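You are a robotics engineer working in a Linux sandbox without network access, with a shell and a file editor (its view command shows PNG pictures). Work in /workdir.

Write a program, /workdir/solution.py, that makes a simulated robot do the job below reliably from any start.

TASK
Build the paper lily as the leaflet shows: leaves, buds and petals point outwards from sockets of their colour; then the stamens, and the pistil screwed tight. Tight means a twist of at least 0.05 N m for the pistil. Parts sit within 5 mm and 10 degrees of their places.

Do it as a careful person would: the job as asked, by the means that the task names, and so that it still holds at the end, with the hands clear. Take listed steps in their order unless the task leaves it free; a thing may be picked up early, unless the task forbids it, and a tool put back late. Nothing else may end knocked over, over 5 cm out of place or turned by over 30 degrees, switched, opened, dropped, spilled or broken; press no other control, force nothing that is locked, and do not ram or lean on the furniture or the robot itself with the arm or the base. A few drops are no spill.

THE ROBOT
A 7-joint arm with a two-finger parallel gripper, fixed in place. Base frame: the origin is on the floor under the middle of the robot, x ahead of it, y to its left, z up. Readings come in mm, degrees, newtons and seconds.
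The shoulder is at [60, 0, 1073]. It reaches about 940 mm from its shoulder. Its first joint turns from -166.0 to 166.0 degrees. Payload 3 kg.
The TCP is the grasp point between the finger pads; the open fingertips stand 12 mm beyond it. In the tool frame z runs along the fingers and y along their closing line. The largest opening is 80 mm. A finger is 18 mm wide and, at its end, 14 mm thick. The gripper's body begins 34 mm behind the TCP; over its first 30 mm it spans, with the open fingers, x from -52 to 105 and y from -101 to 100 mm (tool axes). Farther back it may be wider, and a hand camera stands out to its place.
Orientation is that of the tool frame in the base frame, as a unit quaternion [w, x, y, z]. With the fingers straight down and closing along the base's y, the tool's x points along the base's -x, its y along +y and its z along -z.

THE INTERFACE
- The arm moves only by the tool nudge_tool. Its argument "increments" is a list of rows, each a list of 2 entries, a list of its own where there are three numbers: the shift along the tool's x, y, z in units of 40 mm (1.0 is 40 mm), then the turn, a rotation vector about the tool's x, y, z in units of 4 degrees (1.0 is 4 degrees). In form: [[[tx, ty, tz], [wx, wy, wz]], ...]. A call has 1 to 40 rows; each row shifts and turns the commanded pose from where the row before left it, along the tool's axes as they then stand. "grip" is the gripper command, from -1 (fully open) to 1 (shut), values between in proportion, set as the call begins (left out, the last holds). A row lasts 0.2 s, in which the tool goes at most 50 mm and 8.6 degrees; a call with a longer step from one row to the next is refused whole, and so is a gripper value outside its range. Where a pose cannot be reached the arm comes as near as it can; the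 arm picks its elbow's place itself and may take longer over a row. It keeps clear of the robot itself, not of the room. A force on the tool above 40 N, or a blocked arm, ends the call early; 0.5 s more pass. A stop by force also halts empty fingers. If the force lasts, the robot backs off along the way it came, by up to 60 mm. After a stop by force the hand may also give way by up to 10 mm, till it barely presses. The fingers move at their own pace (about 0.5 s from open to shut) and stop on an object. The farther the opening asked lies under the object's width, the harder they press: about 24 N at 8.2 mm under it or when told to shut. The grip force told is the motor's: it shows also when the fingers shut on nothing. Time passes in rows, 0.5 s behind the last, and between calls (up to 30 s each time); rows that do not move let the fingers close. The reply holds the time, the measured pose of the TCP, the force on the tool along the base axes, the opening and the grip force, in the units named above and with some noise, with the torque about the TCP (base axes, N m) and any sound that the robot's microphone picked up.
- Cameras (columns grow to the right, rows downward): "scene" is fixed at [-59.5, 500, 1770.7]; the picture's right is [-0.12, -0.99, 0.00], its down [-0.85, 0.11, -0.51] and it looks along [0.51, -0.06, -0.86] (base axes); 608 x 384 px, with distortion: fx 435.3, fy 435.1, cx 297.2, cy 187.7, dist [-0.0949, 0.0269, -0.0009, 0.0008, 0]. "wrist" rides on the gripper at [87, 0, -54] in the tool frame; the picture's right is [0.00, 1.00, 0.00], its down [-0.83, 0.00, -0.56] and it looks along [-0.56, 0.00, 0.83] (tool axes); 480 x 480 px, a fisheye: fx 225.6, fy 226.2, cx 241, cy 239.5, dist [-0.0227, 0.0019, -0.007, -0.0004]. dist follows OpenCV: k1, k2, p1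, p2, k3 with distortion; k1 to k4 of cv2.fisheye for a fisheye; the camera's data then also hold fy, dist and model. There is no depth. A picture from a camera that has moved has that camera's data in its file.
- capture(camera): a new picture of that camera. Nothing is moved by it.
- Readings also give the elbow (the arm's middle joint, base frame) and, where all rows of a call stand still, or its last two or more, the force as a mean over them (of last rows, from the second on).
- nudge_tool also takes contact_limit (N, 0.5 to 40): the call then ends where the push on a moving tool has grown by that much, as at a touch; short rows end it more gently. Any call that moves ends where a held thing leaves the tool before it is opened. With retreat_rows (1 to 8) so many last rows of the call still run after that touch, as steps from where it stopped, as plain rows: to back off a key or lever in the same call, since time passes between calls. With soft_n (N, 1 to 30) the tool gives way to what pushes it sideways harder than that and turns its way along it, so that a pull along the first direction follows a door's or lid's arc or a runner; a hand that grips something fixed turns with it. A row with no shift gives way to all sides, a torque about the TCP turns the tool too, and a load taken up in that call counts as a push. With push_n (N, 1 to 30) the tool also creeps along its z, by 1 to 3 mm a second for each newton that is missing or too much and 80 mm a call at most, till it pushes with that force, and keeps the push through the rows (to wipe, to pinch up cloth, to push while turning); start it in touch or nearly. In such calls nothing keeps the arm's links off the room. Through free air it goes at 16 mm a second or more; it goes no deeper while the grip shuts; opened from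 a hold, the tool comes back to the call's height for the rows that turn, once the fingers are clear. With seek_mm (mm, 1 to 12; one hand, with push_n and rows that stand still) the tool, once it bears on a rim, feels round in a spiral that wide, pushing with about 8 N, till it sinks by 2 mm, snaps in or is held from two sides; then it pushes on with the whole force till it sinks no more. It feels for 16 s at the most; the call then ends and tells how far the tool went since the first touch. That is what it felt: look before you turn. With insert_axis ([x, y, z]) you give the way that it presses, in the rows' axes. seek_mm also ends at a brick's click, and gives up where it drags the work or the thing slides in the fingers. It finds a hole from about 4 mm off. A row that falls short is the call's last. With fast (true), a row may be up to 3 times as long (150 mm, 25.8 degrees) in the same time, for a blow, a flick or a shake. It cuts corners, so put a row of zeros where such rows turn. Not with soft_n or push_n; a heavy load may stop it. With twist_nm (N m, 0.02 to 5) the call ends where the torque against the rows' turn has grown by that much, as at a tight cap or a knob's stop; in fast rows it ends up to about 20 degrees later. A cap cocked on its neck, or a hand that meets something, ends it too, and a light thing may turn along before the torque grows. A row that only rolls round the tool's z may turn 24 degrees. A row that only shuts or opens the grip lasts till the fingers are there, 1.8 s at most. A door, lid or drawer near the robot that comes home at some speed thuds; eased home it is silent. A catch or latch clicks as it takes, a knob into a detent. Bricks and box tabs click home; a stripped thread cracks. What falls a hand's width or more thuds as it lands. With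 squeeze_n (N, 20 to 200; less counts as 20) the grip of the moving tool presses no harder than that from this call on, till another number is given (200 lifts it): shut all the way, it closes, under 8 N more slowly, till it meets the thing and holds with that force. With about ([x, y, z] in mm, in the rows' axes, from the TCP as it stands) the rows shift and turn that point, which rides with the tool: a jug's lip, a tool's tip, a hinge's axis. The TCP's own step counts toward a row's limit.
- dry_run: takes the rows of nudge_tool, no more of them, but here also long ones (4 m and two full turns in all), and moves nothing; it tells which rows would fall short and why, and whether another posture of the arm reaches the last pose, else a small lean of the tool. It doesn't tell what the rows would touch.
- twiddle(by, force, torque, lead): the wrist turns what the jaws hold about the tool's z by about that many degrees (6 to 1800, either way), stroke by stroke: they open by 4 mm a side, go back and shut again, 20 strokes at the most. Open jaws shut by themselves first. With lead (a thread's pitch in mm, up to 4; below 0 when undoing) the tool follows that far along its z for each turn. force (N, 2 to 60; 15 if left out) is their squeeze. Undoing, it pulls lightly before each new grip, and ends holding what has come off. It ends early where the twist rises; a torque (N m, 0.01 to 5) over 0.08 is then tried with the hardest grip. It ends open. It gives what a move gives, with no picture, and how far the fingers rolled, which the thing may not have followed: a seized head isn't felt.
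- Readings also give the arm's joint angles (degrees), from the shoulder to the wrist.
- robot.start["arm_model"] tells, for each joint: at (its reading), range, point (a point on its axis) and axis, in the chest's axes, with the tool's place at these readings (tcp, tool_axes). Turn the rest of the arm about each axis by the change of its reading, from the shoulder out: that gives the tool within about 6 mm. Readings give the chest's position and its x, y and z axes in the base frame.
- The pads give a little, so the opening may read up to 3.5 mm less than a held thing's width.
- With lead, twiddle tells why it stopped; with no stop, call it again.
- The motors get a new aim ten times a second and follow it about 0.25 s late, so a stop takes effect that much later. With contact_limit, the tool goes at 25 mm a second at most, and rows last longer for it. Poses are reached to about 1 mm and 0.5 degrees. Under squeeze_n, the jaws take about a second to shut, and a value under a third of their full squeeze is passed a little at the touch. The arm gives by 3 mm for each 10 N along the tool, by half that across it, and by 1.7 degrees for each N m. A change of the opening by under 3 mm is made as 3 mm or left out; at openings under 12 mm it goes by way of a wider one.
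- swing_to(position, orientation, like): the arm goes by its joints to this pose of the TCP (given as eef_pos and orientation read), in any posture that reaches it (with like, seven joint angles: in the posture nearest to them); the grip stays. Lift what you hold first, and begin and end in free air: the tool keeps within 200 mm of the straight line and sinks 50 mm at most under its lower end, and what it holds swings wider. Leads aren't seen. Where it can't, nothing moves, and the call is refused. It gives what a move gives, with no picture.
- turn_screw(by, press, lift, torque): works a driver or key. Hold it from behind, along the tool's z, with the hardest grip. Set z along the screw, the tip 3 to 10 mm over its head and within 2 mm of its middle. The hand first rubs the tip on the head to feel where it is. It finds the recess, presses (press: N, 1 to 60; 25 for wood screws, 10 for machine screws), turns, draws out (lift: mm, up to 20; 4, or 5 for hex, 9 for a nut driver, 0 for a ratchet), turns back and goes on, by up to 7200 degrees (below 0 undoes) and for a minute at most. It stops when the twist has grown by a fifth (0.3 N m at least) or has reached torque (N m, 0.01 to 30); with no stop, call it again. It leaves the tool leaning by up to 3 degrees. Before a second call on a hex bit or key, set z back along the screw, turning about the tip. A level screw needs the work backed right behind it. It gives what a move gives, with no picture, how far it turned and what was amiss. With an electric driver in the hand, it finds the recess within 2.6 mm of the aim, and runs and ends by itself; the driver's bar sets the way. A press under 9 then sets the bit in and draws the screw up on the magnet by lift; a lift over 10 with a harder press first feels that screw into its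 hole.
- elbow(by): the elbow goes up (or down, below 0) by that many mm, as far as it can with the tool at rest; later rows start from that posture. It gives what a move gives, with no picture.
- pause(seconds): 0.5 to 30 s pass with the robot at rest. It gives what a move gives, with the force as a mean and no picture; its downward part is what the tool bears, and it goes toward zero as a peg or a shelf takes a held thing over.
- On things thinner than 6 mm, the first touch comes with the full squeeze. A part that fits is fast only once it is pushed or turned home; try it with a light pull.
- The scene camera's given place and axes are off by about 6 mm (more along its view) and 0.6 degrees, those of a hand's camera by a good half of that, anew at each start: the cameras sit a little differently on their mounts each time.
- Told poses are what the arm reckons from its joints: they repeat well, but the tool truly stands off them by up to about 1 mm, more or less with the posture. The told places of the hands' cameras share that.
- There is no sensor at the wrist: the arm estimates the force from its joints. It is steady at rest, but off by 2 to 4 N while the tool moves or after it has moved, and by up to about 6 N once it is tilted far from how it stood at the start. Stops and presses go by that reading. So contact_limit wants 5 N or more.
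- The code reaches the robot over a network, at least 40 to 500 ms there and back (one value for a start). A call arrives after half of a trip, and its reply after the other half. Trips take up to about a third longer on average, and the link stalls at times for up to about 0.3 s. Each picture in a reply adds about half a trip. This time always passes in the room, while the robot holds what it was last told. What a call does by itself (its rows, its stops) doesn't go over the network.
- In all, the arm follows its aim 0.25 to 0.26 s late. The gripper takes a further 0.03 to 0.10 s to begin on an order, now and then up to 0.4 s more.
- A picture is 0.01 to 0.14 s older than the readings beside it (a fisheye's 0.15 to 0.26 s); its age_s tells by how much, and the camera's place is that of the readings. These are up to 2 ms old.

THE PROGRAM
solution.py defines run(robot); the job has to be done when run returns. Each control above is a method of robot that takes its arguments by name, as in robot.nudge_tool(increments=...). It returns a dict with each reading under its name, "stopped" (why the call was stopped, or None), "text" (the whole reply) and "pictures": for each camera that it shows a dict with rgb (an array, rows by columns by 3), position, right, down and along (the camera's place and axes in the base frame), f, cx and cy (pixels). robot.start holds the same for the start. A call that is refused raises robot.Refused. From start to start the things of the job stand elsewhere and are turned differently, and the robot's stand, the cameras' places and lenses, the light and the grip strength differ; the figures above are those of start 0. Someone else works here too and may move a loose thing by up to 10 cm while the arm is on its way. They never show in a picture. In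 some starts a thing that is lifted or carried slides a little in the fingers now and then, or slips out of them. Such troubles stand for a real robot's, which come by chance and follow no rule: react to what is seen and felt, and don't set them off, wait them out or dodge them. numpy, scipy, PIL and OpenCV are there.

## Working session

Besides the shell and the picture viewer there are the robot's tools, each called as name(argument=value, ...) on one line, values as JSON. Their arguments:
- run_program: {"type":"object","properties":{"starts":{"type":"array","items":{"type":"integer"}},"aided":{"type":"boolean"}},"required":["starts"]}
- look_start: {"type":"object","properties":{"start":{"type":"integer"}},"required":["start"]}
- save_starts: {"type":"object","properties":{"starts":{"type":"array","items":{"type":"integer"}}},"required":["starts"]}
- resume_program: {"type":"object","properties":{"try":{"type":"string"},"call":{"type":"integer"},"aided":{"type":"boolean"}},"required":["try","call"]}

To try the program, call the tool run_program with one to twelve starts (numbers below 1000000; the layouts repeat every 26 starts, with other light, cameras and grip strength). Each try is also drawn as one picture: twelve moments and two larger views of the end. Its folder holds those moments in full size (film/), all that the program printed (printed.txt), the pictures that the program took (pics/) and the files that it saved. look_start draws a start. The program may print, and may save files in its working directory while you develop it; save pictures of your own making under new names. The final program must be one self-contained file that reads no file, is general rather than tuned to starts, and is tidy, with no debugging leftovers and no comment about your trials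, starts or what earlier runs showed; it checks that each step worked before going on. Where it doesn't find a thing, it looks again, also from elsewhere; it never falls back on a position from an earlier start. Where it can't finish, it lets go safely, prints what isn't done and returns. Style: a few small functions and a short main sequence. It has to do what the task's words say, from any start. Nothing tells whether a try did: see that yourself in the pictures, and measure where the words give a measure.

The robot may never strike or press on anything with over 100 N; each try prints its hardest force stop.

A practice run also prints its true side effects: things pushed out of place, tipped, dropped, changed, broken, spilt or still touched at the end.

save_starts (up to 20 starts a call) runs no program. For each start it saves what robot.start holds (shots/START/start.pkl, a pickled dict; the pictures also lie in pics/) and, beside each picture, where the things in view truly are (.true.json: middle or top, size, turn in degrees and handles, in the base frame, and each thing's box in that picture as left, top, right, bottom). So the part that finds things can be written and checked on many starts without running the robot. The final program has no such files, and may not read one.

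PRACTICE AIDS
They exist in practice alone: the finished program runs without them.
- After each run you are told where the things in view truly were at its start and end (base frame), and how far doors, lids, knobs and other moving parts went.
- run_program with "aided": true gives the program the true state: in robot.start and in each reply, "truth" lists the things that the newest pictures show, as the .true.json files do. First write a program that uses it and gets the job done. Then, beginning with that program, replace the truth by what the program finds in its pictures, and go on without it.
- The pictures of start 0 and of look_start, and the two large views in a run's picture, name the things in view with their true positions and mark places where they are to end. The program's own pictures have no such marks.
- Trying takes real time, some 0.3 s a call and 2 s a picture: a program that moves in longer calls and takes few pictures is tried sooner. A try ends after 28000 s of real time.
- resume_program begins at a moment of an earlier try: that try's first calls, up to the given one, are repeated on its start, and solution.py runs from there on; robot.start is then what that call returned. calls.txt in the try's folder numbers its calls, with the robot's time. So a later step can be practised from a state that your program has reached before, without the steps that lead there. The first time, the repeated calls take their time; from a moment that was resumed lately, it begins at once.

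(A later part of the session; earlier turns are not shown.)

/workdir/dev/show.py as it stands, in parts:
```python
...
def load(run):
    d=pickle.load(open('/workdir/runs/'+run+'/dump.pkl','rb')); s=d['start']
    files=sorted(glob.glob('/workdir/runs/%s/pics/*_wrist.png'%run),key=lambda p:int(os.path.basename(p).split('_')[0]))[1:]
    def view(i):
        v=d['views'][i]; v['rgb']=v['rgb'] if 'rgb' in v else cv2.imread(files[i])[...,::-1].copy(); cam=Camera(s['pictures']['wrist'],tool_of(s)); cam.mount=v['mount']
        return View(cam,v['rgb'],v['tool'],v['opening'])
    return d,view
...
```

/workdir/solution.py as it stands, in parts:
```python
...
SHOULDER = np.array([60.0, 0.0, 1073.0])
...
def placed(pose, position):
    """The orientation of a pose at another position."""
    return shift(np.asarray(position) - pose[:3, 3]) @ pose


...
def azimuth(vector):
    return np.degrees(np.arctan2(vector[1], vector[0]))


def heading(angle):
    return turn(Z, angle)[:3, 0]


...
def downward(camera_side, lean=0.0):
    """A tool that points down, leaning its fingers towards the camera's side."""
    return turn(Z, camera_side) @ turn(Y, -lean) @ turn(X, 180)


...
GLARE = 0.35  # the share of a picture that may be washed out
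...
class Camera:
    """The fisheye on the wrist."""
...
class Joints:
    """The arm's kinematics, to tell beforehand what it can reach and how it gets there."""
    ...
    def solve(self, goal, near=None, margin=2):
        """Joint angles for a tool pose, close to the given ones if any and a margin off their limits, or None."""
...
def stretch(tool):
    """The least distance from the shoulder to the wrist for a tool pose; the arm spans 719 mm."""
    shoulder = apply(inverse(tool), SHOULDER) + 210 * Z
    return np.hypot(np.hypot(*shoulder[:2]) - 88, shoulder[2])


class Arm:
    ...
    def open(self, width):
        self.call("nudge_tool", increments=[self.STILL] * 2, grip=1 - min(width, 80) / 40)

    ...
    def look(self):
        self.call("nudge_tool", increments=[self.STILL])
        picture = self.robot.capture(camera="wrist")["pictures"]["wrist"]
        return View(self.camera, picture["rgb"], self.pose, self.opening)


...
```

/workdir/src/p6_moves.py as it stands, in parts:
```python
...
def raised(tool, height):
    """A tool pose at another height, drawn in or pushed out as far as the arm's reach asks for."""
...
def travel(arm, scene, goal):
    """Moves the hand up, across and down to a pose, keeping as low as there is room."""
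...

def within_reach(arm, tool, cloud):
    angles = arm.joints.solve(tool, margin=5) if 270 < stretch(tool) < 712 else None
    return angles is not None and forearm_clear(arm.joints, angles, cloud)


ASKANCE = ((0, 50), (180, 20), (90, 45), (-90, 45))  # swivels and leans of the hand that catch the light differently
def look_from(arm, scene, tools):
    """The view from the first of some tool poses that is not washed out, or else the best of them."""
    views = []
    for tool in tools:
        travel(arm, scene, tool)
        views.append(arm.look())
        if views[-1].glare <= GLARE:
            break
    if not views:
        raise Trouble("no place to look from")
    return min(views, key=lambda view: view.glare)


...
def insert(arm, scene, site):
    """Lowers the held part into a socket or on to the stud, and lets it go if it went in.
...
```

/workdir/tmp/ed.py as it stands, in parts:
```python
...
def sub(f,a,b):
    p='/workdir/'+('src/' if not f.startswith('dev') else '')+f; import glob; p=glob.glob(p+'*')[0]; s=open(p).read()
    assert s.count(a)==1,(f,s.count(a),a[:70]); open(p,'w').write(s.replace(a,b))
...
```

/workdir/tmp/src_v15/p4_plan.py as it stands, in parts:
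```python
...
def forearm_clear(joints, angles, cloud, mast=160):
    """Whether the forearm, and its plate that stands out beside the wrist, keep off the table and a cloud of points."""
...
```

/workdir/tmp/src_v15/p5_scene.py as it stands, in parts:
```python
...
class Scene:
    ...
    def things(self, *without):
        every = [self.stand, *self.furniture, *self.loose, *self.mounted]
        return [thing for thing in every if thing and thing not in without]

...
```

```bash
cd /workdir && cat > tmp/e.py <<'EOF'
from ed import *
sub('p6_moves.py', '''    """The view from the first of some tool poses that is not washed out, or else the best of them."""
    views = []
    for tool in tools:
        travel(arm, scene, tool)
        views.append(arm.look())
        if views[-1].glare <= GLARE:
            break
''', '''    """The view from the first of some tool poses that the hand gets to and that is not washed out, or the best one."""
    views = []
    for tool in tools:
        with suppress(Trouble):
            travel(arm, scene, tool)
            views.append(arm.look())
            if views[-1].glare <= GLARE:
                break
''')
EOF
cat tmp/ed.py | head -20; cd tmp && python3 e.py; cd ..; 
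cat > tmp/t164.py <<'EOF'
import sys, pickle; sys.path.insert(0,'/workdir')
from solution import *
st = pickle.load(open('shots/0/start.pkl','rb')); J = Joints(st)
cam = Camera(st['pictures']['wrist'], (lambda r: (lambda p: p)(placed(downward(180), r['eef_pos'])))(st))
mount = np.array([87,0,-54.])
spot = np.array([409,264,747.]); side = azimuth(spot-SHOULDER); off = 55*heading(side+90)
for h in (160,200,240):
  for sw, lean in product((0, 40, -40, 90, -90, 180), (15, 30, 0, 45)):
    tool = downward(side+sw, lean); tool = placed(tool, spot+off+h*Z - tool[:3,:3]@mount)
    a = J.solve(tool, margin=5); hi = raised(tool,1100); b = None if a is None else J.solve(hi, a)
    if h==160: print(h, sw, lean, tool[:3,3].round(), int(stretch(tool)), None if a is None else a.round().astype(int), hi[:3,3].round(), int(stretch(hi)), None if b is None else b.round().astype(int))
EOF
./py tmp/t164.py
python3 - <<'EOF'
import glob,re,json
from PIL import Image, ImageDraw
fs = sorted(glob.glob('/workdir/runs/070_start162/pics/*_wrist.png'), key=lambda f:int(re.findall(r'(\d+)_wrist',f)[0]))
print(len(fs), [int(re.findall(r'(\d+)_wrist',f)[0]) for f in fs][-190:])
EOF
```

```text
import re,sys
def sub(f,a,b):
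    p='/workdir/'+('src/' if not f.startswith('dev') else '')+f; import glob; p=glob.glob(p+'*')[0]; s=open(p).read()
    assert s.count(a)==1,(f,s.count(a),a[:70]); open(p,'w').write(s.replace(a,b))
def fn(f,name,new):
    """replace a top-level def (or a method, if name starts with spaces)"""
    import glob; p=glob.glob('/workdir/src/'+f+'*')[0]; s=open(p).read(); ind=name[:len(name)-len(name.lstrip())]
    m=re.search(r'^%sdef %s\(.*?(?=\n+%s\S|\n+\S|\Z)'%(ind,name.strip(),ind),s,re.S|re.M); assert m,name
    open(p,'w').write(s[:m.start()]+new.strip('\n')+s[m.end():]+('\n' if m.end()==len(s) else ''))
160 0 15 [320. 266. 832.] 240 [  61    5   -5  167   33   -8 -195] [ 320.  266. 1100.] 311 [  35  -43   11  157    7   51 -177]
160 0 30 [337. 279. 817.] 243 [  35   12    7  147 -159    9  -18] [ 337.  279. 1100.] 269 None
160 0 0 [306. 255. 853.] 267 [  46   -4    0  164    0   20 -171] [ 306.  255. 1100.] 356 [  46  -36    0  148    0   68 -171]
160 0 45 [357. 294. 807.] 272 [142  64 -65 154 159  36  91] [ 371.  308. 1100.] 255 None
160 40 15 [360. 240. 832.] 262 [ 46   5   0 159  67   8  84] [ 360.  240. 1100.] 333 [  9 -40  23 151  30  60 117]
160 40 30 [365. 261. 817.] 260 [  11   22    7  158  -57  -28 -183] [ 365.  261. 1100.] 298 None
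160 40 0 [356. 223. 853.] 283 [ 113   -8  -82  161  -23   22 -204] [ 356.  223. 1100.] 369 [  85  -44  -40  145  -28   74 -195]
160 40 45 [371. 285. 807.] 273 [ 38  13   0 151 127  34  18] [ 371.  285. 1100.] 269 [ 36 -37   2 159  58  33  98]
160 -40 15 [306. 311. 832.] 284 [ 47   6   1 156 -56  14 -76] [ 306.  311. 1100.] 355 [  50  -33    6  148  -11   57 -116]
160 -40 30 [328. 310. 817.] 283 [ 49  11   0 151 -92  23 -39] [ 328.  310. 1100.] 327 [  56  -33    1  152  -33   51 -101]
160 -40 0 [289. 312. 853.] 299 [  54    0    0  159    0   21 -123] [ 289.  312. 1100.] 381 [  54  -30    0  144    0   66 -123]
160 -40 45 [353. 309. 807.] 292 [  54   15    0  149 -106   38  -22] [ 353.  309. 1100.] 302 [ 56 -32   1 154 -56  47 -85]
160 90 15 [418. 252. 832.] 356 [ 33  11   0 146  34  28  56] [ 418.  252. 1100.] 424 [ 37 -19  -7 135  14  67  78]
160 90 30 [405. 269. 817.] 366 [ 31  16   1 142  53  38  37] [ 405.  269. 1100.] 418 [ 33 -18  -6 135  30  71  68]
160 90 0 [428. 238. 853.] 350 [ 33   7   0 149   0  24  86] [ 428.  238. 1100.] 423 [ 33 -20   0 136   0  64  86]
160 90 45 [390. 289. 807.] 379 [ 29  21   0 138  64  51  27] [ 390.  289. 1100.] 407 [ 30 -15  -5 135  44  76  61]
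160 -90 15 [334. 364. 832.] 386 [ 56  14  -1 141 -27  33 -48] [ 334.  364. 1100.] 452 [ 54 -14   4 130 -14  71 -64]
160 -90 30 [347. 346. 817.] 402 [ 59  18  -2 137 -41  44 -35] [ 347.  346. 1100.] 456 [ 58 -11   3 128 -27  78 -57]
160 -90 0 [323. 377. 853.] 372 [ 55   9   0 145   0  25 -72] [ 323.  377. 1100.] 441 [ 55 -16   0 132   0  64 -72]
160 -90 45 [362. 326. 807.] 419 [ 59  24   1 132 -51  58 -26] [ 362.  326. 1100.] 451 [ 58  -8   6 127 -39  86 -52]
160 180 15 [432. 350. 832.] 479 [ 43  23   0 124   2  48   4] [ 432.  350. 1100.] 542 [ 44   2  -1 110   1  83   5]
160 180 30 [414. 337. 817.] 518 [ 43  30   0 115   3  65   4] [ 414.  337. 1100.] 575 [ 42   8   0 101   3 100   5]
160 180 0 [445. 360. 853.] 439 [ 44  18  -1 132   1  30   6] [ 445.  360. 1100.] 499 [ 45  -5  -2 120   0  65   6]
160 180 45 [394. 322. 807.] 552 [ 42  37   0 107   4  81   3] [ 394.  322. 1100.] 598 [ 42  14   0  95   4 115   5]
334 [735, 739, 749, 753, 757, 760, 766, 774, 777, 781, 785, 792, 795, 799, 802, 807, 816, 819, 824, 828, 832, 835, 839, 845, 848, 852, 855, 859, 864, 872, 875, 879, 883, 889, 892, 897, 907, 914, 917, 921, 925, 930, 934, 940, 943, 947, 952, 956, 961, 970, 973, 978, 982, 988, 991, 997, 1006, 1010, 1015, 1019, 1025, 1028, 1032, 1035, 1040, 1051, 1057, 1060, 1063, 1067, 1071, 1075, 1079, 1083, 1086, 1089, 1092, 1098, 1104, 1107, 1110, 1113, 1117, 1120, 1123, 1126, 1130, 1134, 1137, 1140, 1143, 1146, 1150, 1154, 1157, 1160, 1164, 1168, 1172, 1175, 1178, 1181, 1185, 1189, 1194, 1197, 1200, 1203, 1207, 1211, 1215, 1218, 1221, 1224, 1229, 1232, 1236, 1243, 1254, 1257, 1262, 1266, 1272, 1275, 1280, 1289, 1292, 1297, 1301, 1305, 1310, 1315, 1322, 1325, 1329, 1334, 1338, 1341, 1344, 1347, 1351, 1356, 1360, 1363, 1366, 1370, 1374, 1379, 1386, 1389, 1392, 1395, 1399, 1404, 1408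, 1411, 1414, 1417, 1421, 1427, 1431, 1434, 1437, 1440, 1444, 1449, 1453, 1456, 1459, 1462, 1466, 1471, 1479, 1482, 1485, 1488, 1492, 1497, 1501, 1504, 1507, 1510, 1514, 1519, 1523, 1526, 1529, 1532, 1536, 1542]
```

```bash
cd /workdir && cat > tmp/e.py <<'EOF'
from ed import *
sub('p6_moves.py', '''def within_reach(arm, tool, cloud):
    angles = arm.joints.solve(tool, margin=5) if 270 < stretch(tool) < 712 else None
    return angles is not None and forearm_clear(arm.joints, angles, cloud)
''', '''def within_reach(arm, tool, cloud):
    """Whether the arm gets to a tool pose without turning its elbow far out or coming near things."""
    angles = arm.joints.solve(tool, margin=5) if 270 < stretch(tool) < 712 else None
    return angles is not None and abs(angles[2]) < 55 and forearm_clear(arm.joints, angles, cloud)
''')
EOF
cd tmp && python3 e.py; cd ..; grep -n "within_reach" src/*.py
cat > tmp/sheet.py <<'EOF'
import glob,re,sys
from PIL import Image, ImageDraw
run, lo, hi, S, C = sys.argv[1], *map(int, sys.argv[2:6])
fs = sorted(glob.glob(f'/workdir/runs/{run}/pics/*_wrist.png'), key=lambda f:int(re.findall(r'(\d+)_wrist',f)[0]))
fs = [f for f in fs if lo <= int(re.findall(r'(\d+)_wrist',f)[0]) <= hi]
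im = Image.new('RGB', (S*C, S*((len(fs)+C-1)//C)))
for i,f in enumerate(fs):
    p = Image.open(f).resize((S,S)); ImageDraw.Draw(p).text((3,3), re.findall(r'(\d+)_wrist',f)[0], fill='cyan'); im.paste(p,(i%C*S,i//C*S))
im.save('/workdir/tmp/a.png')
EOF
python3 tmp/sheet.py 070_start162 880 1140 190 9
```

```text
src/p6_moves.py:81:def within_reach(arm, tool, cloud):
src/p6_moves.py:113:            if stretch(tool) < 700 and slack(tool, arm.opening, cloud, 25) >= 25 and within_reach(arm, tool, cloud):
src/p6_moves.py:545:                and all(free(path[end], motions[end], range(0, 160, 15)) and within_reach(arm, path[end], cloud)
src/p7_job.py:59:        slack(pose @ hold, 62, cloud) > 5 and within_reach(arm, pose @ hold, cloud)
src/p7_job.py:112:    tool = next((tool for tool in tools if within_reach(arm, tool, cloud)), None)
```

View /workdir/tmp/a.png

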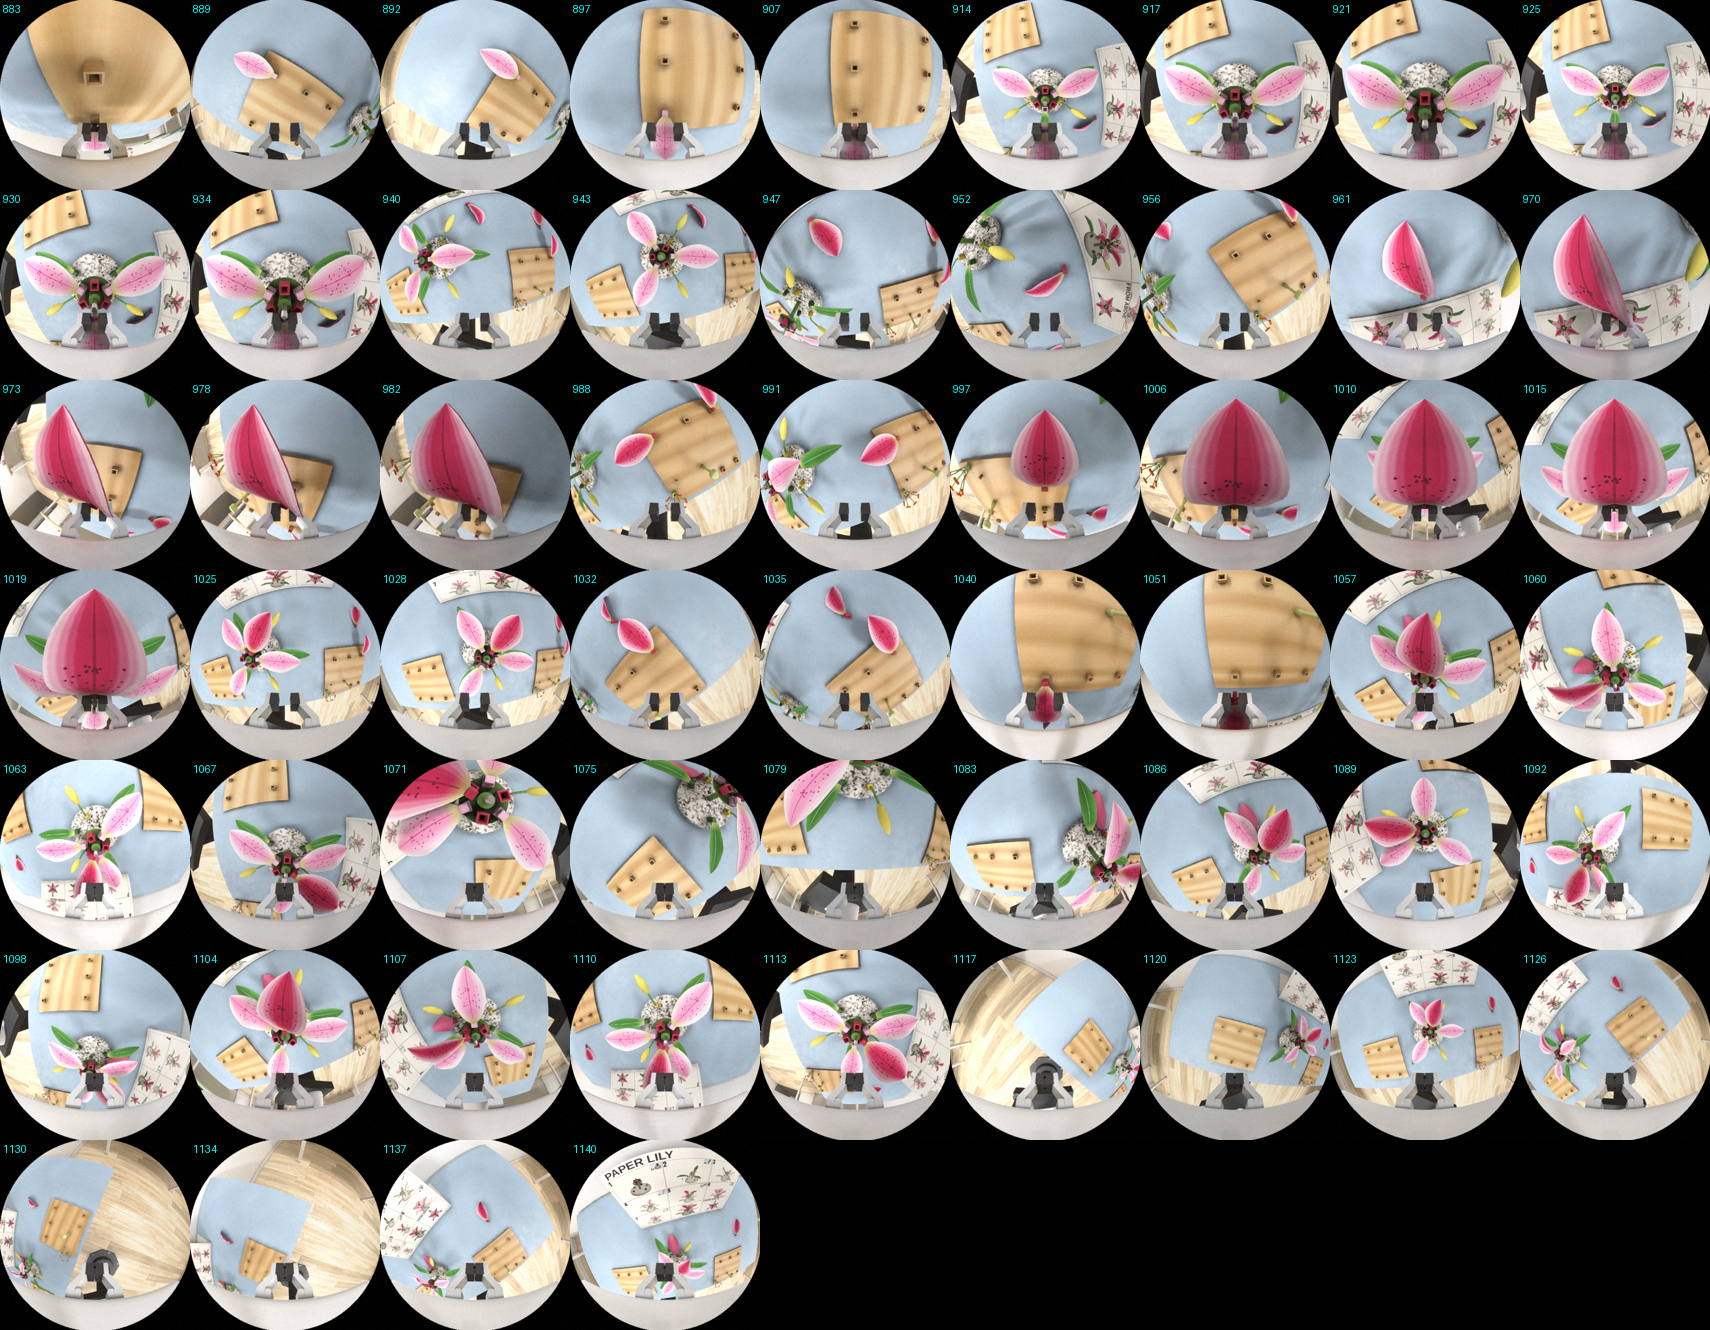

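```bash
cd /workdir && ./mk final && awk 'length>120' solution.py | wc -l && python3 -c "import ast;ast.parse(open('solution.py').read())" && rm -rf tmp/src_v16 && cp -r src tmp/src_v16 && cp solution.py tmp/final_v16.py && diff tmp/final_v15.py solution.py
```

```text
2081 solution.py
0
1393a1394
>     """Whether the arm gets to a tool pose without turning its elbow far out or coming near things."""
1395c1396
<     return angles is not None and forearm_clear(arm.joints, angles, cloud)
---
>     return angles is not None and abs(angles[2]) < 55 and forearm_clear(arm.joints, angles, cloud)
1402c1403
<     """The view from the first of some tool poses that is not washed out, or else the best of them."""
---
>     """The view from the first of some tool poses that the hand gets to and that is not washed out, or the best one."""
1405,1408c1406,1410
<         travel(arm, scene, tool)
<         views.append(arm.look())
<         if views[-1].glare <= GLARE:
<             break
---
>         with suppress(Trouble):
>             travel(arm, scene, tool)
>             views.append(arm.look())
>             if views[-1].glare <= GLARE:
>                 break
```

run_program(starts=[166,167,168,169,170,171])

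```text
start 166: the program ran to its end; ended at 1966 s after 1236 calls; force stops 0; side effects: none; picture: runs/071_start166/film.png
truly, at the start (base frame, mm): flower stand middle [568.0, 431.0, 809.0], turned 70.0 degrees; paper leaf middle [410.0, 529.0, 745.0], turned 45.0 degrees; paper leaf middle [147.0, 750.0, 745.0], turned 179.0 degrees; paper leaf middle [487.0, 320.0, 745.0], turned -41.0 degrees; paper bud middle [635.0, 71.0, 773.0], turned 47.0 degrees; paper bud middle [797.0, -8.0, 747.0], turned 129.0 degrees; pink petal middle [284.0, 368.0, 745.0], turned -34.0 degrees; pink petal middle [374.0, 830.0, 745.0], turned -77.0 degrees; pink petal middle [154.0, 510.0, 751.0], turned 50.0 degrees; red petal middle [471.0, 214.0, 746.0], turned -107.0 degrees; red petal middle [650.0, 255.0, 756.0], turned -131.0 degrees; red petal middle [884.0, 281.0, 746.0], turned -27.0 degrees; stamen ring middle [387.0, 273.0, 766.0], turned -122.0 degrees; pistil middle [594.0, 101.0, 783.0], turned -133.0 degrees; peg board middle [636.0, 124.0, 750.0], turned -43.0 degrees
truly, at the end (base frame, mm): flower stand middle [568.0, 431.0, 809.0], turned 71.0 degrees; paper leaf middle [586.0, 332.0, 780.0], turned -79.0 degrees; paper leaf middle [644.0, 496.0, 780.0], turned 41.0 degrees; paper leaf middle [473.0, 465.0, 780.0], turned 161.0 degrees; paper bud middle [551.0, 518.0, 786.0], turned 101.0 degrees; paper bud middle [501.0, 373.0, 786.0], turned -139.0 degrees; pink petal middle [619.0, 475.0, 852.0], turned 41.0 degrees; pink petal middle [580.0, 365.0, 852.0], turned -79.0 degrees; pink petal middle [504.0, 453.0, 852.0], turned 161.0 degrees; red petal middle [556.0, 492.0, 865.0], turned 101.0 degrees; red petal middle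 [520.0, 390.0, 865.0], turned -139.0 degrees; red petal middle [627.0, 410.0, 865.0], turned -19.0 degrees; stamen ring middle [568.0, 431.0, 879.0], turned 70.0 degrees; pistil middle [568.0, 431.0, 902.0], turned -138.0 degrees; leaflet middle [646.0, 681.0, 873.0], turned -38.0 degrees; peg board middle [212.0, 566.0, 750.0], turned -45.0 degrees

start 167: the program ran to its end; ended at 1999 s after 1367 calls; force stops 0; side effects: none; picture: runs/071_start167/film.png
truly, at the start (base frame, mm): flower stand middle [573.0, 395.0, 809.0], turned -130.0 degrees; paper leaf middle [120.0, 576.0, 749.0], turned 6.0 degrees; paper leaf middle [433.0, 594.0, 745.0], turned 121.0 degrees; paper leaf middle [300.0, 309.0, 745.0], turned -78.0 degrees; paper bud middle [932.0, 46.0, 747.0], turned -168.0 degrees; paper bud middle [766.0, -118.0, 747.0], turned 168.0 degrees; pink petal middle [416.0, 428.0, 745.0], turned -111.0 degrees; pink petal middle [187.0, 731.0, 745.0], turned 171.0 degrees; pink petal middle [347.0, 711.0, 745.0], turned -65.0 degrees; red petal middle [462.0, 262.0, 746.0], turned 20.0 degrees; red petal middle [811.0, 282.0, 746.0], turned 75.0 degrees; red petal middle [581.0, 7.0, 746.0], turned 112.0 degrees; stamen ring middle [673.0, 139.0, 775.0], turned 102.0 degrees; pistil middle [629.0, 85.0, 783.0], turned -135.0 degrees; peg board middle [672.0, 106.0, 750.0], turned -45.0 degrees
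truly, at the end (base frame, mm): flower stand middle [571.0, 394.0, 809.0], turned -131.0 degrees; paper leaf middle [648.0, 328.0, 780.0], turned -41.0 degrees; paper leaf middle [476.0, 361.0, 780.0], turned -161.0 degrees; paper leaf middle [590.0, 493.0, 780.0], turned 79.0 degrees; paper bud middle [655.0, 423.0, 786.0], turned 19.0 degrees; paper bud middle [555.0, 307.0, 786.0], turned -101.0 degrees; pink petal middle [622.0, 350.0, 852.0], turned -41.0 degrees; pink petal middle [508.0, 372.0, 852.0], turned -161.0 degrees; pink petal middle [584.0, 460.0, 852.0], turned 79.0 degrees; red petal middle [524.0, 435.0, 865.0], turned 139.0 degrees; red petal middle [630.0, 415.0, 865.0], turned 19.0 degrees; red petal middle [560.0, 332.0, 865.0], turned -101.0 degrees; stamen ring middle [571.0, 394.0, 879.0], turned -133.0 degrees; pistil middle [571.0, 394.0, 902.0], turned -122.0 degrees; leaflet middle [633.0, 668.0, 873.0], turned -49.0 degrees; peg board middle [247.0, 530.0, 750.0], turned -45.0 degrees

start 168: the program ran to its end; ended at 2248 s after 1151 calls; force stops 0; side effects: none; picture: runs/071_start168/film.png
truly, at the start (base frame, mm): flower stand middle [446.0, 331.0, 809.0], turned 153.0 degrees; paper leaf middle [93.0, 607.0, 749.0], turned 25.0 degrees; paper leaf middle [258.0, 332.0, 745.0], turned -121.0 degrees; paper leaf middle [225.0, 454.0, 749.0], turned 168.0 degrees; paper bud middle [586.0, -42.0, 750.0], turned -32.0 degrees; paper bud middle [454.0, 32.0, 738.0], turned 101.0 degrees; pink petal middle [235.0, 782.0, 745.0], turned 157.0 degrees; pink petal middle [116.0, 403.0, 745.0], turned -35.0 degrees; pink petal middle [358.0, 576.0, 745.0], turned 77.0 degrees; red petal middle [686.0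, 292.0, 746.0], turned 52.0 degrees; red petal middle [379.0, 192.0, 746.0], turned -99.0 degrees; red petal middle [794.0, 217.0, 746.0], turned -61.0 degrees; stamen ring middle [641.0, 10.0, 775.0], turned -78.0 degrees; pistil middle [559.0, 85.0, 783.0], turned -135.0 degrees; peg board middle [601.0, 106.0, 750.0], turned -45.0 degrees
truly, at the end (base frame, mm): flower stand middle [366.0, 343.0, 809.0], turned 153.0 degrees; paper leaf middle [466.0, 348.0, 780.0], turned 3.0 degrees; paper leaf middle [320.0, 253.0, 780.0], turned -117.0 degrees; paper leaf middle [311.0, 427.0, 780.0], turned 123.0 degrees; paper bud middle [277.0, 338.0, 786.0], turned -177.0 degrees; paper bud middle [414.0, 269.0, 786.0], turned -57.0 degrees; pink petal middle [335.0, 283.0, 852.0], turned -117.0 degrees; pink petal middle [329.0, 399.0, 852.0], turned 123.0 degrees; pink petal middle [433.0, 346.0, 852.0], turned 3.0 degrees; red petal middle [394.0, 399.0, 865.0], turned 63.0 degrees; red petal middle [399.0, 290.0, 865.0], turned -57.0 degrees; red petal middle [303.0, 340.0, 865.0], turned -177.0 degrees; stamen ring middle [366.0, 343.0, 879.0], turned -1.0 degrees; pistil middle [366.0, 343.0, 902.0], turned -142.0 degrees; leaflet middle [573.0, 614.0, 873.0], turned -42.0 degrees; peg board middle [177.0, 530.0, 750.0], turned -45.0 degrees

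start 169: the program ran to its end; ended at 2557 s after 1371 calls; force stops 0; side effects: none; picture: runs/071_start169/film.png
truly, at the start (base frame, mm): flower stand middle [479.0, 245.0, 809.0], turned 69.0 degrees; paper leaf middle [360.0, 524.0, 749.0], turned -70.0 degrees; paper leaf middle [109.0, 394.0, 745.0], turned 144.0 degrees; paper leaf middle [407.0, 368.0, 745.0], turned -139.0 degrees; paper bud middle [669.0, -17.0, 773.0], turned 45.0 degrees; paper bud middle [614.0, -75.0, 750.0], turned 176.0 degrees; pink petal middle [358.0, 743.0, 745.0], turned -16.0 degrees; pink petal middle [399.0, 117.0, 745.0], turned -57.0 degrees; pink petal middle [630.0, 382.0, 745.0], turned 96.0 degrees; red petal middle [724.0, 259.0, 746.0], turned 175.0 degrees; red petal middle [744.0, -92.0, 746.0], turned -163.0 degrees; red petal middle [883.0, 19.0, 746.0], turned 132.0 degrees; stamen ring middle [835.0, 164.0, 766.0], turned 134.0 degrees; pistil middle [629.0, 14.0, 783.0], turned -135.0 degrees; peg board middle [247.0, 460.0, 750.0], turned -45.0 degrees
truly, at the end (base frame, mm): flower stand middle [477.0, 244.0, 809.0], turned 69.0 degrees; paper leaf middle [382.0, 279.0, 780.0], turned 159.0 degrees; paper leaf middle [493.0, 144.0, 780.0], turned -81.0 degrees; paper leaf middle [554.0, 308.0, 780.0], turned 39.0 degrees; paper bud middle [462.0, 331.0, 786.0], turned 99.0 degrees; paper bud middle [408.0, 188.0, 786.0], turned -141.0 degrees; pink petal middle [488.0, 177.0, 852.0], turned -81.0 degrees; pink petal middle [529.0, 286.0, 852.0], turned 39.0 degrees; pink petal middle [414.0, 267.0, 852.0], turned 159.0 degrees; red petal middle [428.0, 204.0, 865.0], turned -141.0 degrees; red petal middle [535.0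, 222.0, 865.0], turned -21.0 degrees; red petal middle [466.0, 305.0, 865.0], turned 99.0 degrees; stamen ring middle [477.0, 244.0, 879.0], turned 55.0 degrees; pistil middle [477.0, 244.0, 902.0], turned -11.0 degrees; leaflet middle [697.0, 569.0, 873.0], turned -47.0 degrees; peg board middle [247.0, 460.0, 750.0], turned -45.0 degrees

start 170: the program ran to its end; ended at 2254 s after 1246 calls; force stops 0; side effects: none; picture: runs/071_start170/film.png
truly, at the start (base frame, mm): flower stand middle [289.0, 523.0, 809.0], turned -35.0 degrees; paper leaf middle [82.0, 495.0, 745.0], turned 42.0 degrees; paper leaf middle [-115.0, 657.0, 751.0], turned -46.0 degrees; paper leaf middle [41.0, 590.0, 767.0], turned 48.0 degrees; paper bud middle [456.0, 195.0, 773.0], turned 45.0 degrees; paper bud middle [355.0, 358.0, 747.0], turned 29.0 degrees; pink petal middle [18.0, 814.0, 745.0], turned 165.0 degrees; pink petal middle [203.0, 739.0, 745.0], turned -22.0 degrees; pink petal middle [166.0, 392.0, 745.0], turned 172.0 degrees; red petal middle [337.0, 657.0, 746.0], turned 121.0 degrees; red petal middle [596.0, 78.0, 746.0], turned -101.0 degrees; red petal middle [429.0, 486.0, 746.0], turned 40.0 degrees; stamen ring middle [603.0, 373.0, 766.0], turned 26.0 degrees; pistil middle [417.0, 226.0, 783.0], turned -135.0 degrees; peg board middle [3.0, 661.0, 750.0], turned -42.0 degrees
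truly, at the end (base frame, mm): flower stand middle [289.0, 522.0, 809.0], turned -35.0 degrees; paper leaf middle [346.0, 604.0, 780.0], turned 55.0 degrees; paper leaf middle [188.0, 530.0, 780.0], turned 175.0 degrees; paper leaf middle [331.0, 431.0, 780.0], turned -65.0 degrees; paper bud middle [377.0, 514.0, 786.0], turned -5.0 degrees; paper bud middle [251.0, 602.0, 786.0], turned 115.0 degrees; pink petal middle [317.0, 461.0, 852.0], turned -65.0 degrees; pink petal middle [222.0, 528.0, 852.0], turned 175.0 degrees; pink petal middle [327.0, 577.0, 852.0], turned 55.0 degrees; red petal middle [262.0, 578.0, 865.0], turned 115.0 degrees; red petal middle [253.0, 470.0, 865.0], turned -125.0 degrees; red petal middle [351.0, 516.0, 865.0], turned -5.0 degrees; stamen ring middle [288.0, 522.0, 879.0], turned 78.0 degrees; pistil middle [289.0, 522.0, 902.0], turned 14.0 degrees; leaflet middle [475.0, 773.0, 873.0], turned -39.0 degrees; peg board middle [3.0, 661.0, 750.0], turned -42.0 degrees

start 171: the program ran to its end; ended at 2555 s after 1505 calls; force stops 0; side effects: none; picture: runs/071_start171/film.png
truly, at the start (base frame, mm): flower stand middle [404.0, -493.0, 809.0], turned 171.0 degrees; paper leaf middle [524.0, -93.0, 745.0], turned 19.0 degrees; paper leaf middle [488.0, -335.0, 749.0], turned -11.0 degrees; paper leaf middle [702.0, -113.0, 745.0], turned 77.0 degrees; paper bud middle [44.0, -837.0, 751.0], turned -62.0 degrees; paper bud middle [129.0, -475.0, 747.0], turned -24.0 degrees; pink petal middle [683.0, -272.0, 749.0], turned 149.0 degrees; pink petal middle [628.0, -360.0, 745.0], turned 40.0 degrees; pink petal middle [308.0, -310.0, 745.0], turned 31.0 degrees; red petal middle [234.0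, -402.0, 746.0], turned -101.0 degrees; red petal middle [251.0, -558.0, 746.0], turned -97.0 degrees; red petal middle [-99.0, -724.0, 746.0], turned 117.0 degrees; stamen ring middle [332.0, -633.0, 766.0], turned 83.0 degrees; pistil middle [35.0, -639.0, 783.0], turned 144.0 degrees; peg board middle [530.0, -247.0, 750.0], turned -135.0 degrees
truly, at the end (base frame, mm): flower stand middle [404.0, -493.0, 809.0], turned 170.0 degrees; paper leaf middle [499.0, -458.0, 780.0], turned 20.0 degrees; paper leaf middle [387.0, -592.0, 780.0], turned -100.0 degrees; paper leaf middle [327.0, -428.0, 780.0], turned 140.0 degrees; paper bud middle [472.0, -549.0, 786.0], turned -40.0 degrees; paper bud middle [321.0, -523.0, 786.0], turned -160.0 degrees; pink petal middle [352.0, -450.0, 852.0], turned 140.0 degrees; pink petal middle [467.0, -469.0, 852.0], turned 20.0 degrees; pink petal middle [393.0, -559.0, 852.0], turned -100.0 degrees; red petal middle [345.0, -514.0, 865.0], turned -160.0 degrees; red petal middle [452.0, -533.0, 865.0], turned -40.0 degrees; red petal middle [415.0, -431.0, 865.0], turned 80.0 degrees; stamen ring middle [404.0, -492.0, 879.0], turned -76.0 degrees; pistil middle [404.0, -493.0, 902.0], turned 165.0 degrees; leaflet middle [519.0, -721.0, 873.0], turned -142.0 degrees; peg board middle [531.0, -247.0, 750.0], turned -135.0 degrees
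```

```bash
cd /workdir; for s in 166 167 168 169 170 171; do echo "$s: [$(cat runs/071_start$s/printed.txt)] twiddles $(grep -c twiddle runs/071_start$s/calls.txt) swings $(grep -c swing runs/071_start$s/calls.txt)"; done; ls runs/071_start168/film; python3 - <<'EOF'
from PIL import Image
import glob
ims=[]
for s in range(166,172):
    im=Image.open(f'/workdir/runs/071_start{s}/film.png'); print(im.size); ims.append(im)
EOF
```

```text
166: [] twiddles 3 swings 2
167: [] twiddles 3 swings 4
168: [] twiddles 3 swings 21
169: [] twiddles 3 swings 11
170: [] twiddles 3 swings 5
171: [] twiddles 3 swings 11
00_0s.png
01_48s.png
02_124s.png
03_206s.png
04_360s.png
05_571s.png
06_788s.png
07_1025s.png
08_1269s.png
09_1561s.png
10_1918s.png
11_2248s.png
(1280, 1000)
(1280, 1000)
(1280, 1000)
(1280, 1000)
(1280, 1000)
(1280, 1000)
```

View /workdir/runs/071_start168/film.png

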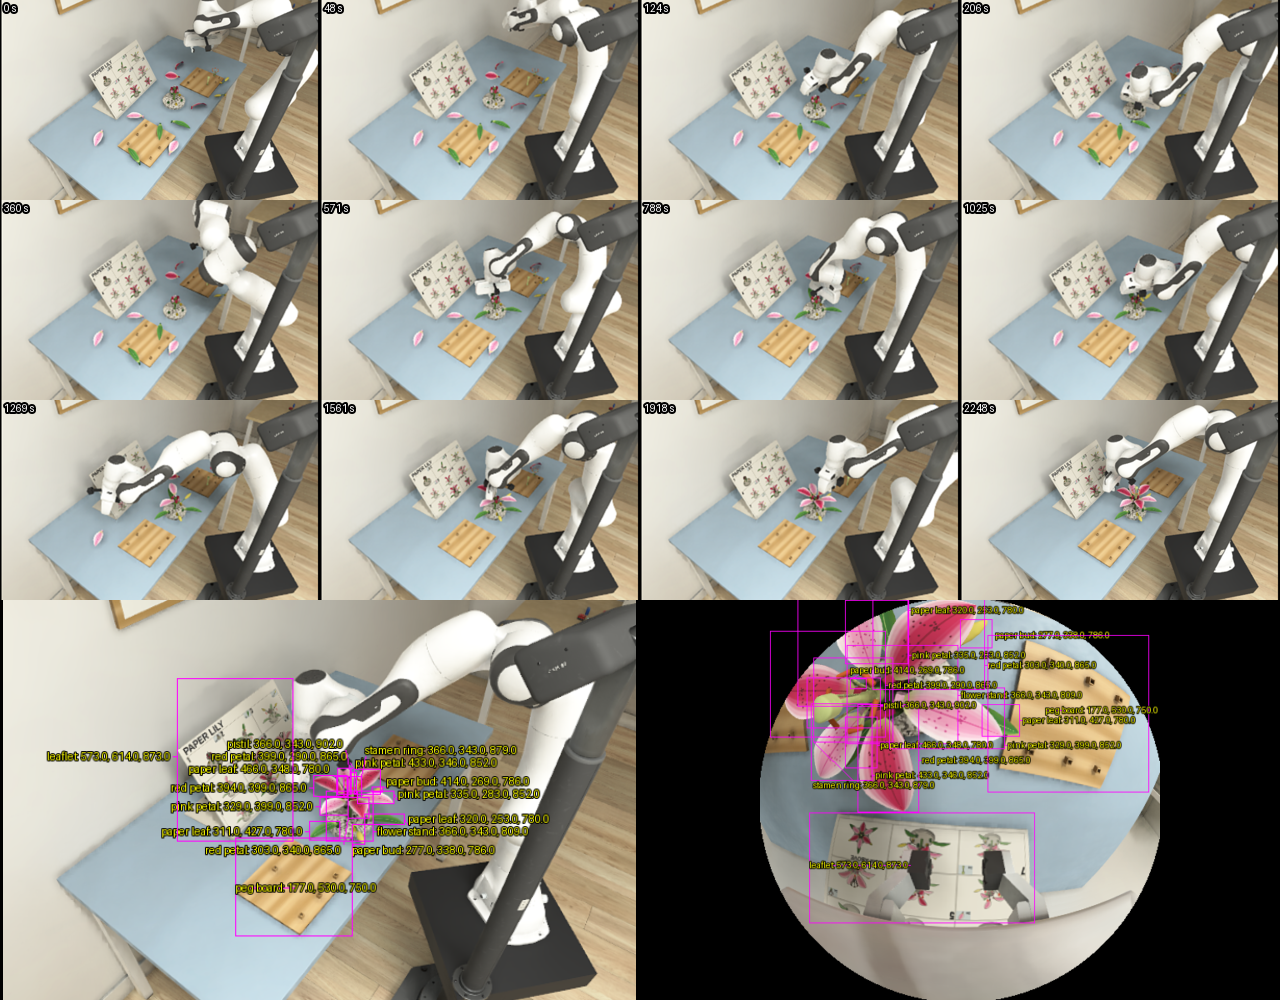

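run_program(starts=[172,173,174,175])

```text
start 172: the program ran to its end; ended at 2042 s after 1212 calls; force stops 0; side effects: none; picture: runs/072_start172/film.png
truly, at the start (base frame, mm): flower stand middle [392.0, 348.0, 809.0], turned -133.0 degrees; paper leaf middle [1.0, 598.0, 751.0], turned 40.0 degrees; paper leaf middle [-15.0, 745.0, 745.0], turned 52.0 degrees; paper leaf middle [299.0, 586.0, 745.0], turned 47.0 degrees; paper bud middle [639.0, 63.0, 750.0], turned -167.0 degrees; paper bud middle [436.0, 155.0, 751.0], turned -58.0 degrees; pink petal middle [156.0, 781.0, 745.0], turned -49.0 degrees; pink petal middle [292.0, 664.0, 745.0], turned -136.0 degrees; pink petal middle [344.0, 524.0, 745.0], turned 54.0 degrees; red petal middle [781.0, 216.0, 746.0], turned 138.0 degrees; red petal middle [563.0, 314.0, 750.0], turned -118.0 degrees; red petal middle [261.0, 304.0, 746.0], turned 124.0 degrees; stamen ring middle [481.0, 479.0, 766.0], turned 160.0 degrees; pistil middle [517.0, 173.0, 783.0], turned -134.0 degrees; peg board middle [559.0, 195.0, 750.0], turned -44.0 degrees
truly, at the end (base frame, mm): flower stand middle [391.0, 348.0, 809.0], turned -133.0 degrees; paper leaf middle [465.0, 280.0, 780.0], turned -43.0 degrees; paper leaf middle [295.0, 319.0, 780.0], turned -163.0 degrees; paper leaf middle [414.0, 447.0, 780.0], turned 77.0 degrees; paper bud middle [372.0, 262.0, 786.0], turned -103.0 degrees; paper bud middle [476.0, 375.0, 786.0], turned 17.0 degrees; pink petal middle [406.0, 414.0, 852.0], turned 77.0 degrees; pink petal middle [441.0, 303.0, 852.0], turned -43.0 degrees; pink petal middle [327.0, 328.0, 852.0], turned -163.0 degrees; red petal middle [377.0, 287.0, 865.0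], turned -103.0 degrees; red petal middle [345.0, 391.0, 865.0], turned 137.0 degrees; red petal middle [451.0, 367.0, 865.0], turned 17.0 degrees; stamen ring middle [391.0, 349.0, 879.0], turned -134.0 degrees; pistil middle [391.0, 348.0, 902.0], turned -11.0 degrees; leaflet middle [527.0, 746.0, 873.0], turned -46.0 degrees; peg board middle [106.0, 601.0, 750.0], turned -45.0 degrees

start 173: the program ran to its end; ended at 3019 s after 1508 calls; force stops 0; side effects: none; picture: runs/072_start173/film.png
truly, at the start (base frame, mm): flower stand middle [530.0, 466.0, 809.0], turned 129.0 degrees; paper leaf middle [66.0, 671.0, 745.0], turned 126.0 degrees; paper leaf middle [332.0, 385.0, 745.0], turned 43.0 degrees; paper leaf middle [436.0, 555.0, 745.0], turned -118.0 degrees; paper bud middle [612.0, 76.0, 751.0], turned -111.0 degrees; paper bud middle [771.0, -29.0, 747.0], turned 57.0 degrees; pink petal middle [252.0, 771.0, 745.0], turned 154.0 degrees; pink petal middle [219.0, 453.0, 745.0], turned -18.0 degrees; pink petal middle [379.0, 627.0, 767.0], turned 45.0 degrees; red petal middle [625.0, 350.0, 746.0], turned -115.0 degrees; red petal middle [468.0, 304.0, 746.0], turned 45.0 degrees; red petal middle [886.0, 281.0, 746.0], turned -35.0 degrees; stamen ring middle [716.0, 389.0, 766.0], turned -38.0 degrees; pistil middle [629.0, 156.0, 783.0], turned -135.0 degrees; peg board middle [247.0, 601.0, 750.0], turned -45.0 degrees; peg board middle [672.0, 177.0, 750.0], turned -45.0 degrees
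truly, at the end (base frame, mm): flower stand middle [530.0, 464.0, 809.0], turned 128.0 degrees; paper leaf middle [623.0, 426.0, 780.0], turned -22.0 degrees; paper leaf middle [450.0, 403.0, 780.0], turned -142.0 degrees; paper leaf middle [516.0, 564.0, 780.0], turned 98.0 degrees; paper bud middle [448.0, 498.0, 786.0], turned 158.0 degrees; paper bud middle [542.0, 377.0, 786.0], turned -82.0 degrees; pink petal middle [477.0, 423.0, 852.0], turned -142.0 degrees; pink petal middle [521.0, 531.0, 852.0], turned 98.0 degrees; pink petal middle [592.0, 439.0, 852.0], turned -22.0 degrees; red petal middle [472.0, 488.0, 865.0], turned 158.0 degrees; red petal middle [538.0, 402.0, 865.0], turned -82.0 degrees; red petal middle [580.0, 502.0, 865.0], turned 38.0 degrees; stamen ring middle [530.0, 464.0, 879.0], turned 0.0 degrees; pistil middle [530.0, 464.0, 902.0], turned 133.0 degrees; leaflet middle [777.0, 579.0, 873.0], turned -54.0 degrees; peg board middle [247.0, 601.0, 750.0], turned -45.0 degrees

start 174: the program ran to its end; ended at 2009 s after 1235 calls; force stops 0; side effects: none; picture: runs/072_start174/film.png
truly, at the start (base frame, mm): flower stand middle [546.0, 421.0, 809.0], turned -151.0 degrees; paper leaf middle [98.0, 629.0, 749.0], turned 11.0 degrees; paper leaf middle [199.0, 545.0, 767.0], turned 47.0 degrees; paper leaf middle [456.0, 567.0, 745.0], turned -13.0 degrees; paper bud middle [447.0, 292.0, 747.0], turned -111.0 degrees; paper bud middle [774.0, -38.0, 747.0], turned 75.0 degrees; pink petal middle [304.0, 729.0, 745.0], turned 49.0 degrees; pink petal middle [261.0, 455.0, 749.0], turned 154.0 degrees; pink petal middle [198.0, 373.0, 745.0], turned -31.0 degrees; red petal middle [665.0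, 302.0, 751.0], turned -82.0 degrees; red petal middle [490.0, 198.0, 746.0], turned 33.0 degrees; red petal middle [835.0, 300.0, 746.0], turned -129.0 degrees; stamen ring middle [570.0, 14.0, 766.0], turned 115.0 degrees; pistil middle [594.0, 120.0, 783.0], turned -135.0 degrees; peg board middle [636.0, 141.0, 750.0], turned -45.0 degrees
truly, at the end (base frame, mm): flower stand middle [532.0, 407.0, 809.0], turned -151.0 degrees; paper leaf middle [584.0, 493.0, 780.0], turned 59.0 degrees; paper leaf middle [431.0, 409.0, 780.0], turned 179.0 degrees; paper leaf middle [580.0, 319.0, 780.0], turned -61.0 degrees; paper bud middle [620.0, 405.0, 786.0], turned -1.0 degrees; paper bud middle [486.0, 331.0, 786.0], turned -121.0 degrees; pink petal middle [564.0, 348.0, 852.0], turned -61.0 degrees; pink petal middle [464.0, 409.0, 852.0], turned 179.0 degrees; pink petal middle [566.0, 465.0, 852.0], turned 59.0 degrees; red petal middle [499.0, 354.0, 865.0], turned -121.0 degrees; red petal middle [594.0, 406.0, 865.0], turned -1.0 degrees; red petal middle [502.0, 462.0, 865.0], turned 119.0 degrees; stamen ring middle [531.0, 407.0, 879.0], turned 86.0 degrees; pistil middle [532.0, 407.0, 902.0], turned -65.0 degrees; leaflet middle [698.0, 567.0, 873.0], turned -43.0 degrees; peg board middle [217.0, 565.0, 750.0], turned -43.0 degrees

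start 175: the program ran to its end; ended at 2543 s after 1619 calls; force stops 0; side effects: none; picture: runs/072_start175/film.png
truly, at the start (base frame, mm): flower stand middle [520.0, 525.0, 809.0], turned 45.0 degrees; paper leaf middle [118.0, 702.0, 754.0], turned -11.0 degrees; paper leaf middle [62.0, 509.0, 745.0], turned -50.0 degrees; paper leaf middle [444.0, 601.0, 745.0], turned 51.0 degrees; paper bud middle [752.0, 406.0, 747.0], turned -144.0 degrees; paper bud middle [461.0, 149.0, 750.0], turned -118.0 degrees; pink petal middle [207.0, 848.0, 745.0], turned 152.0 degrees; pink petal middle [371.0, 725.0, 745.0], turned 174.0 degrees; pink petal middle [370.0, 453.0, 745.0], turned -46.0 degrees; red petal middle [826.0, 106.0, 746.0], turned 62.0 degrees; red petal middle [667.0, 256.0, 773.0], turned 47.0 degrees; red petal middle [789.0, 299.0, 746.0], turned 132.0 degrees; stamen ring middle [467.0, 369.0, 766.0], turned -1.0 degrees; pistil middle [552.0, 153.0, 783.0], turned -133.0 degrees; peg board middle [177.0, 601.0, 750.0], turned -45.0 degrees
truly, at the end (base frame, mm): flower stand middle [520.0, 525.0, 809.0], turned 45.0 degrees; paper leaf middle [493.0, 428.0, 780.0], turned -105.0 degrees; paper leaf middle [617.0, 550.0, 780.0], turned 15.0 degrees; paper leaf middle [449.0, 597.0, 780.0], turned 135.0 degrees; paper bud middle [434.0, 502.0, 786.0], turned -165.0 degrees; paper bud middle [543.0, 610.0, 786.0], turned 75.0 degrees; pink petal middle [502.0, 460.0, 852.0], turned -105.0 degrees; pink petal middle [585.0, 542.0, 852.0], turned 15.0 degrees; pink petal middle [472.0, 573.0, 852.0], turned 135.0 degrees; red petal middle [536.0, 585.0, 865.0], turned 75.0 degrees; red petal middle [564.0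, 480.0, 865.0], turned -45.0 degrees; red petal middle [459.0, 509.0, 865.0], turned -165.0 degrees; stamen ring middle [520.0, 525.0, 879.0], turned 37.0 degrees; pistil middle [520.0, 525.0, 902.0], turned -69.0 degrees; leaflet middle [646.0, 711.0, 873.0], turned -44.0 degrees; peg board middle [180.0, 598.0, 750.0], turned -45.0 degrees
```

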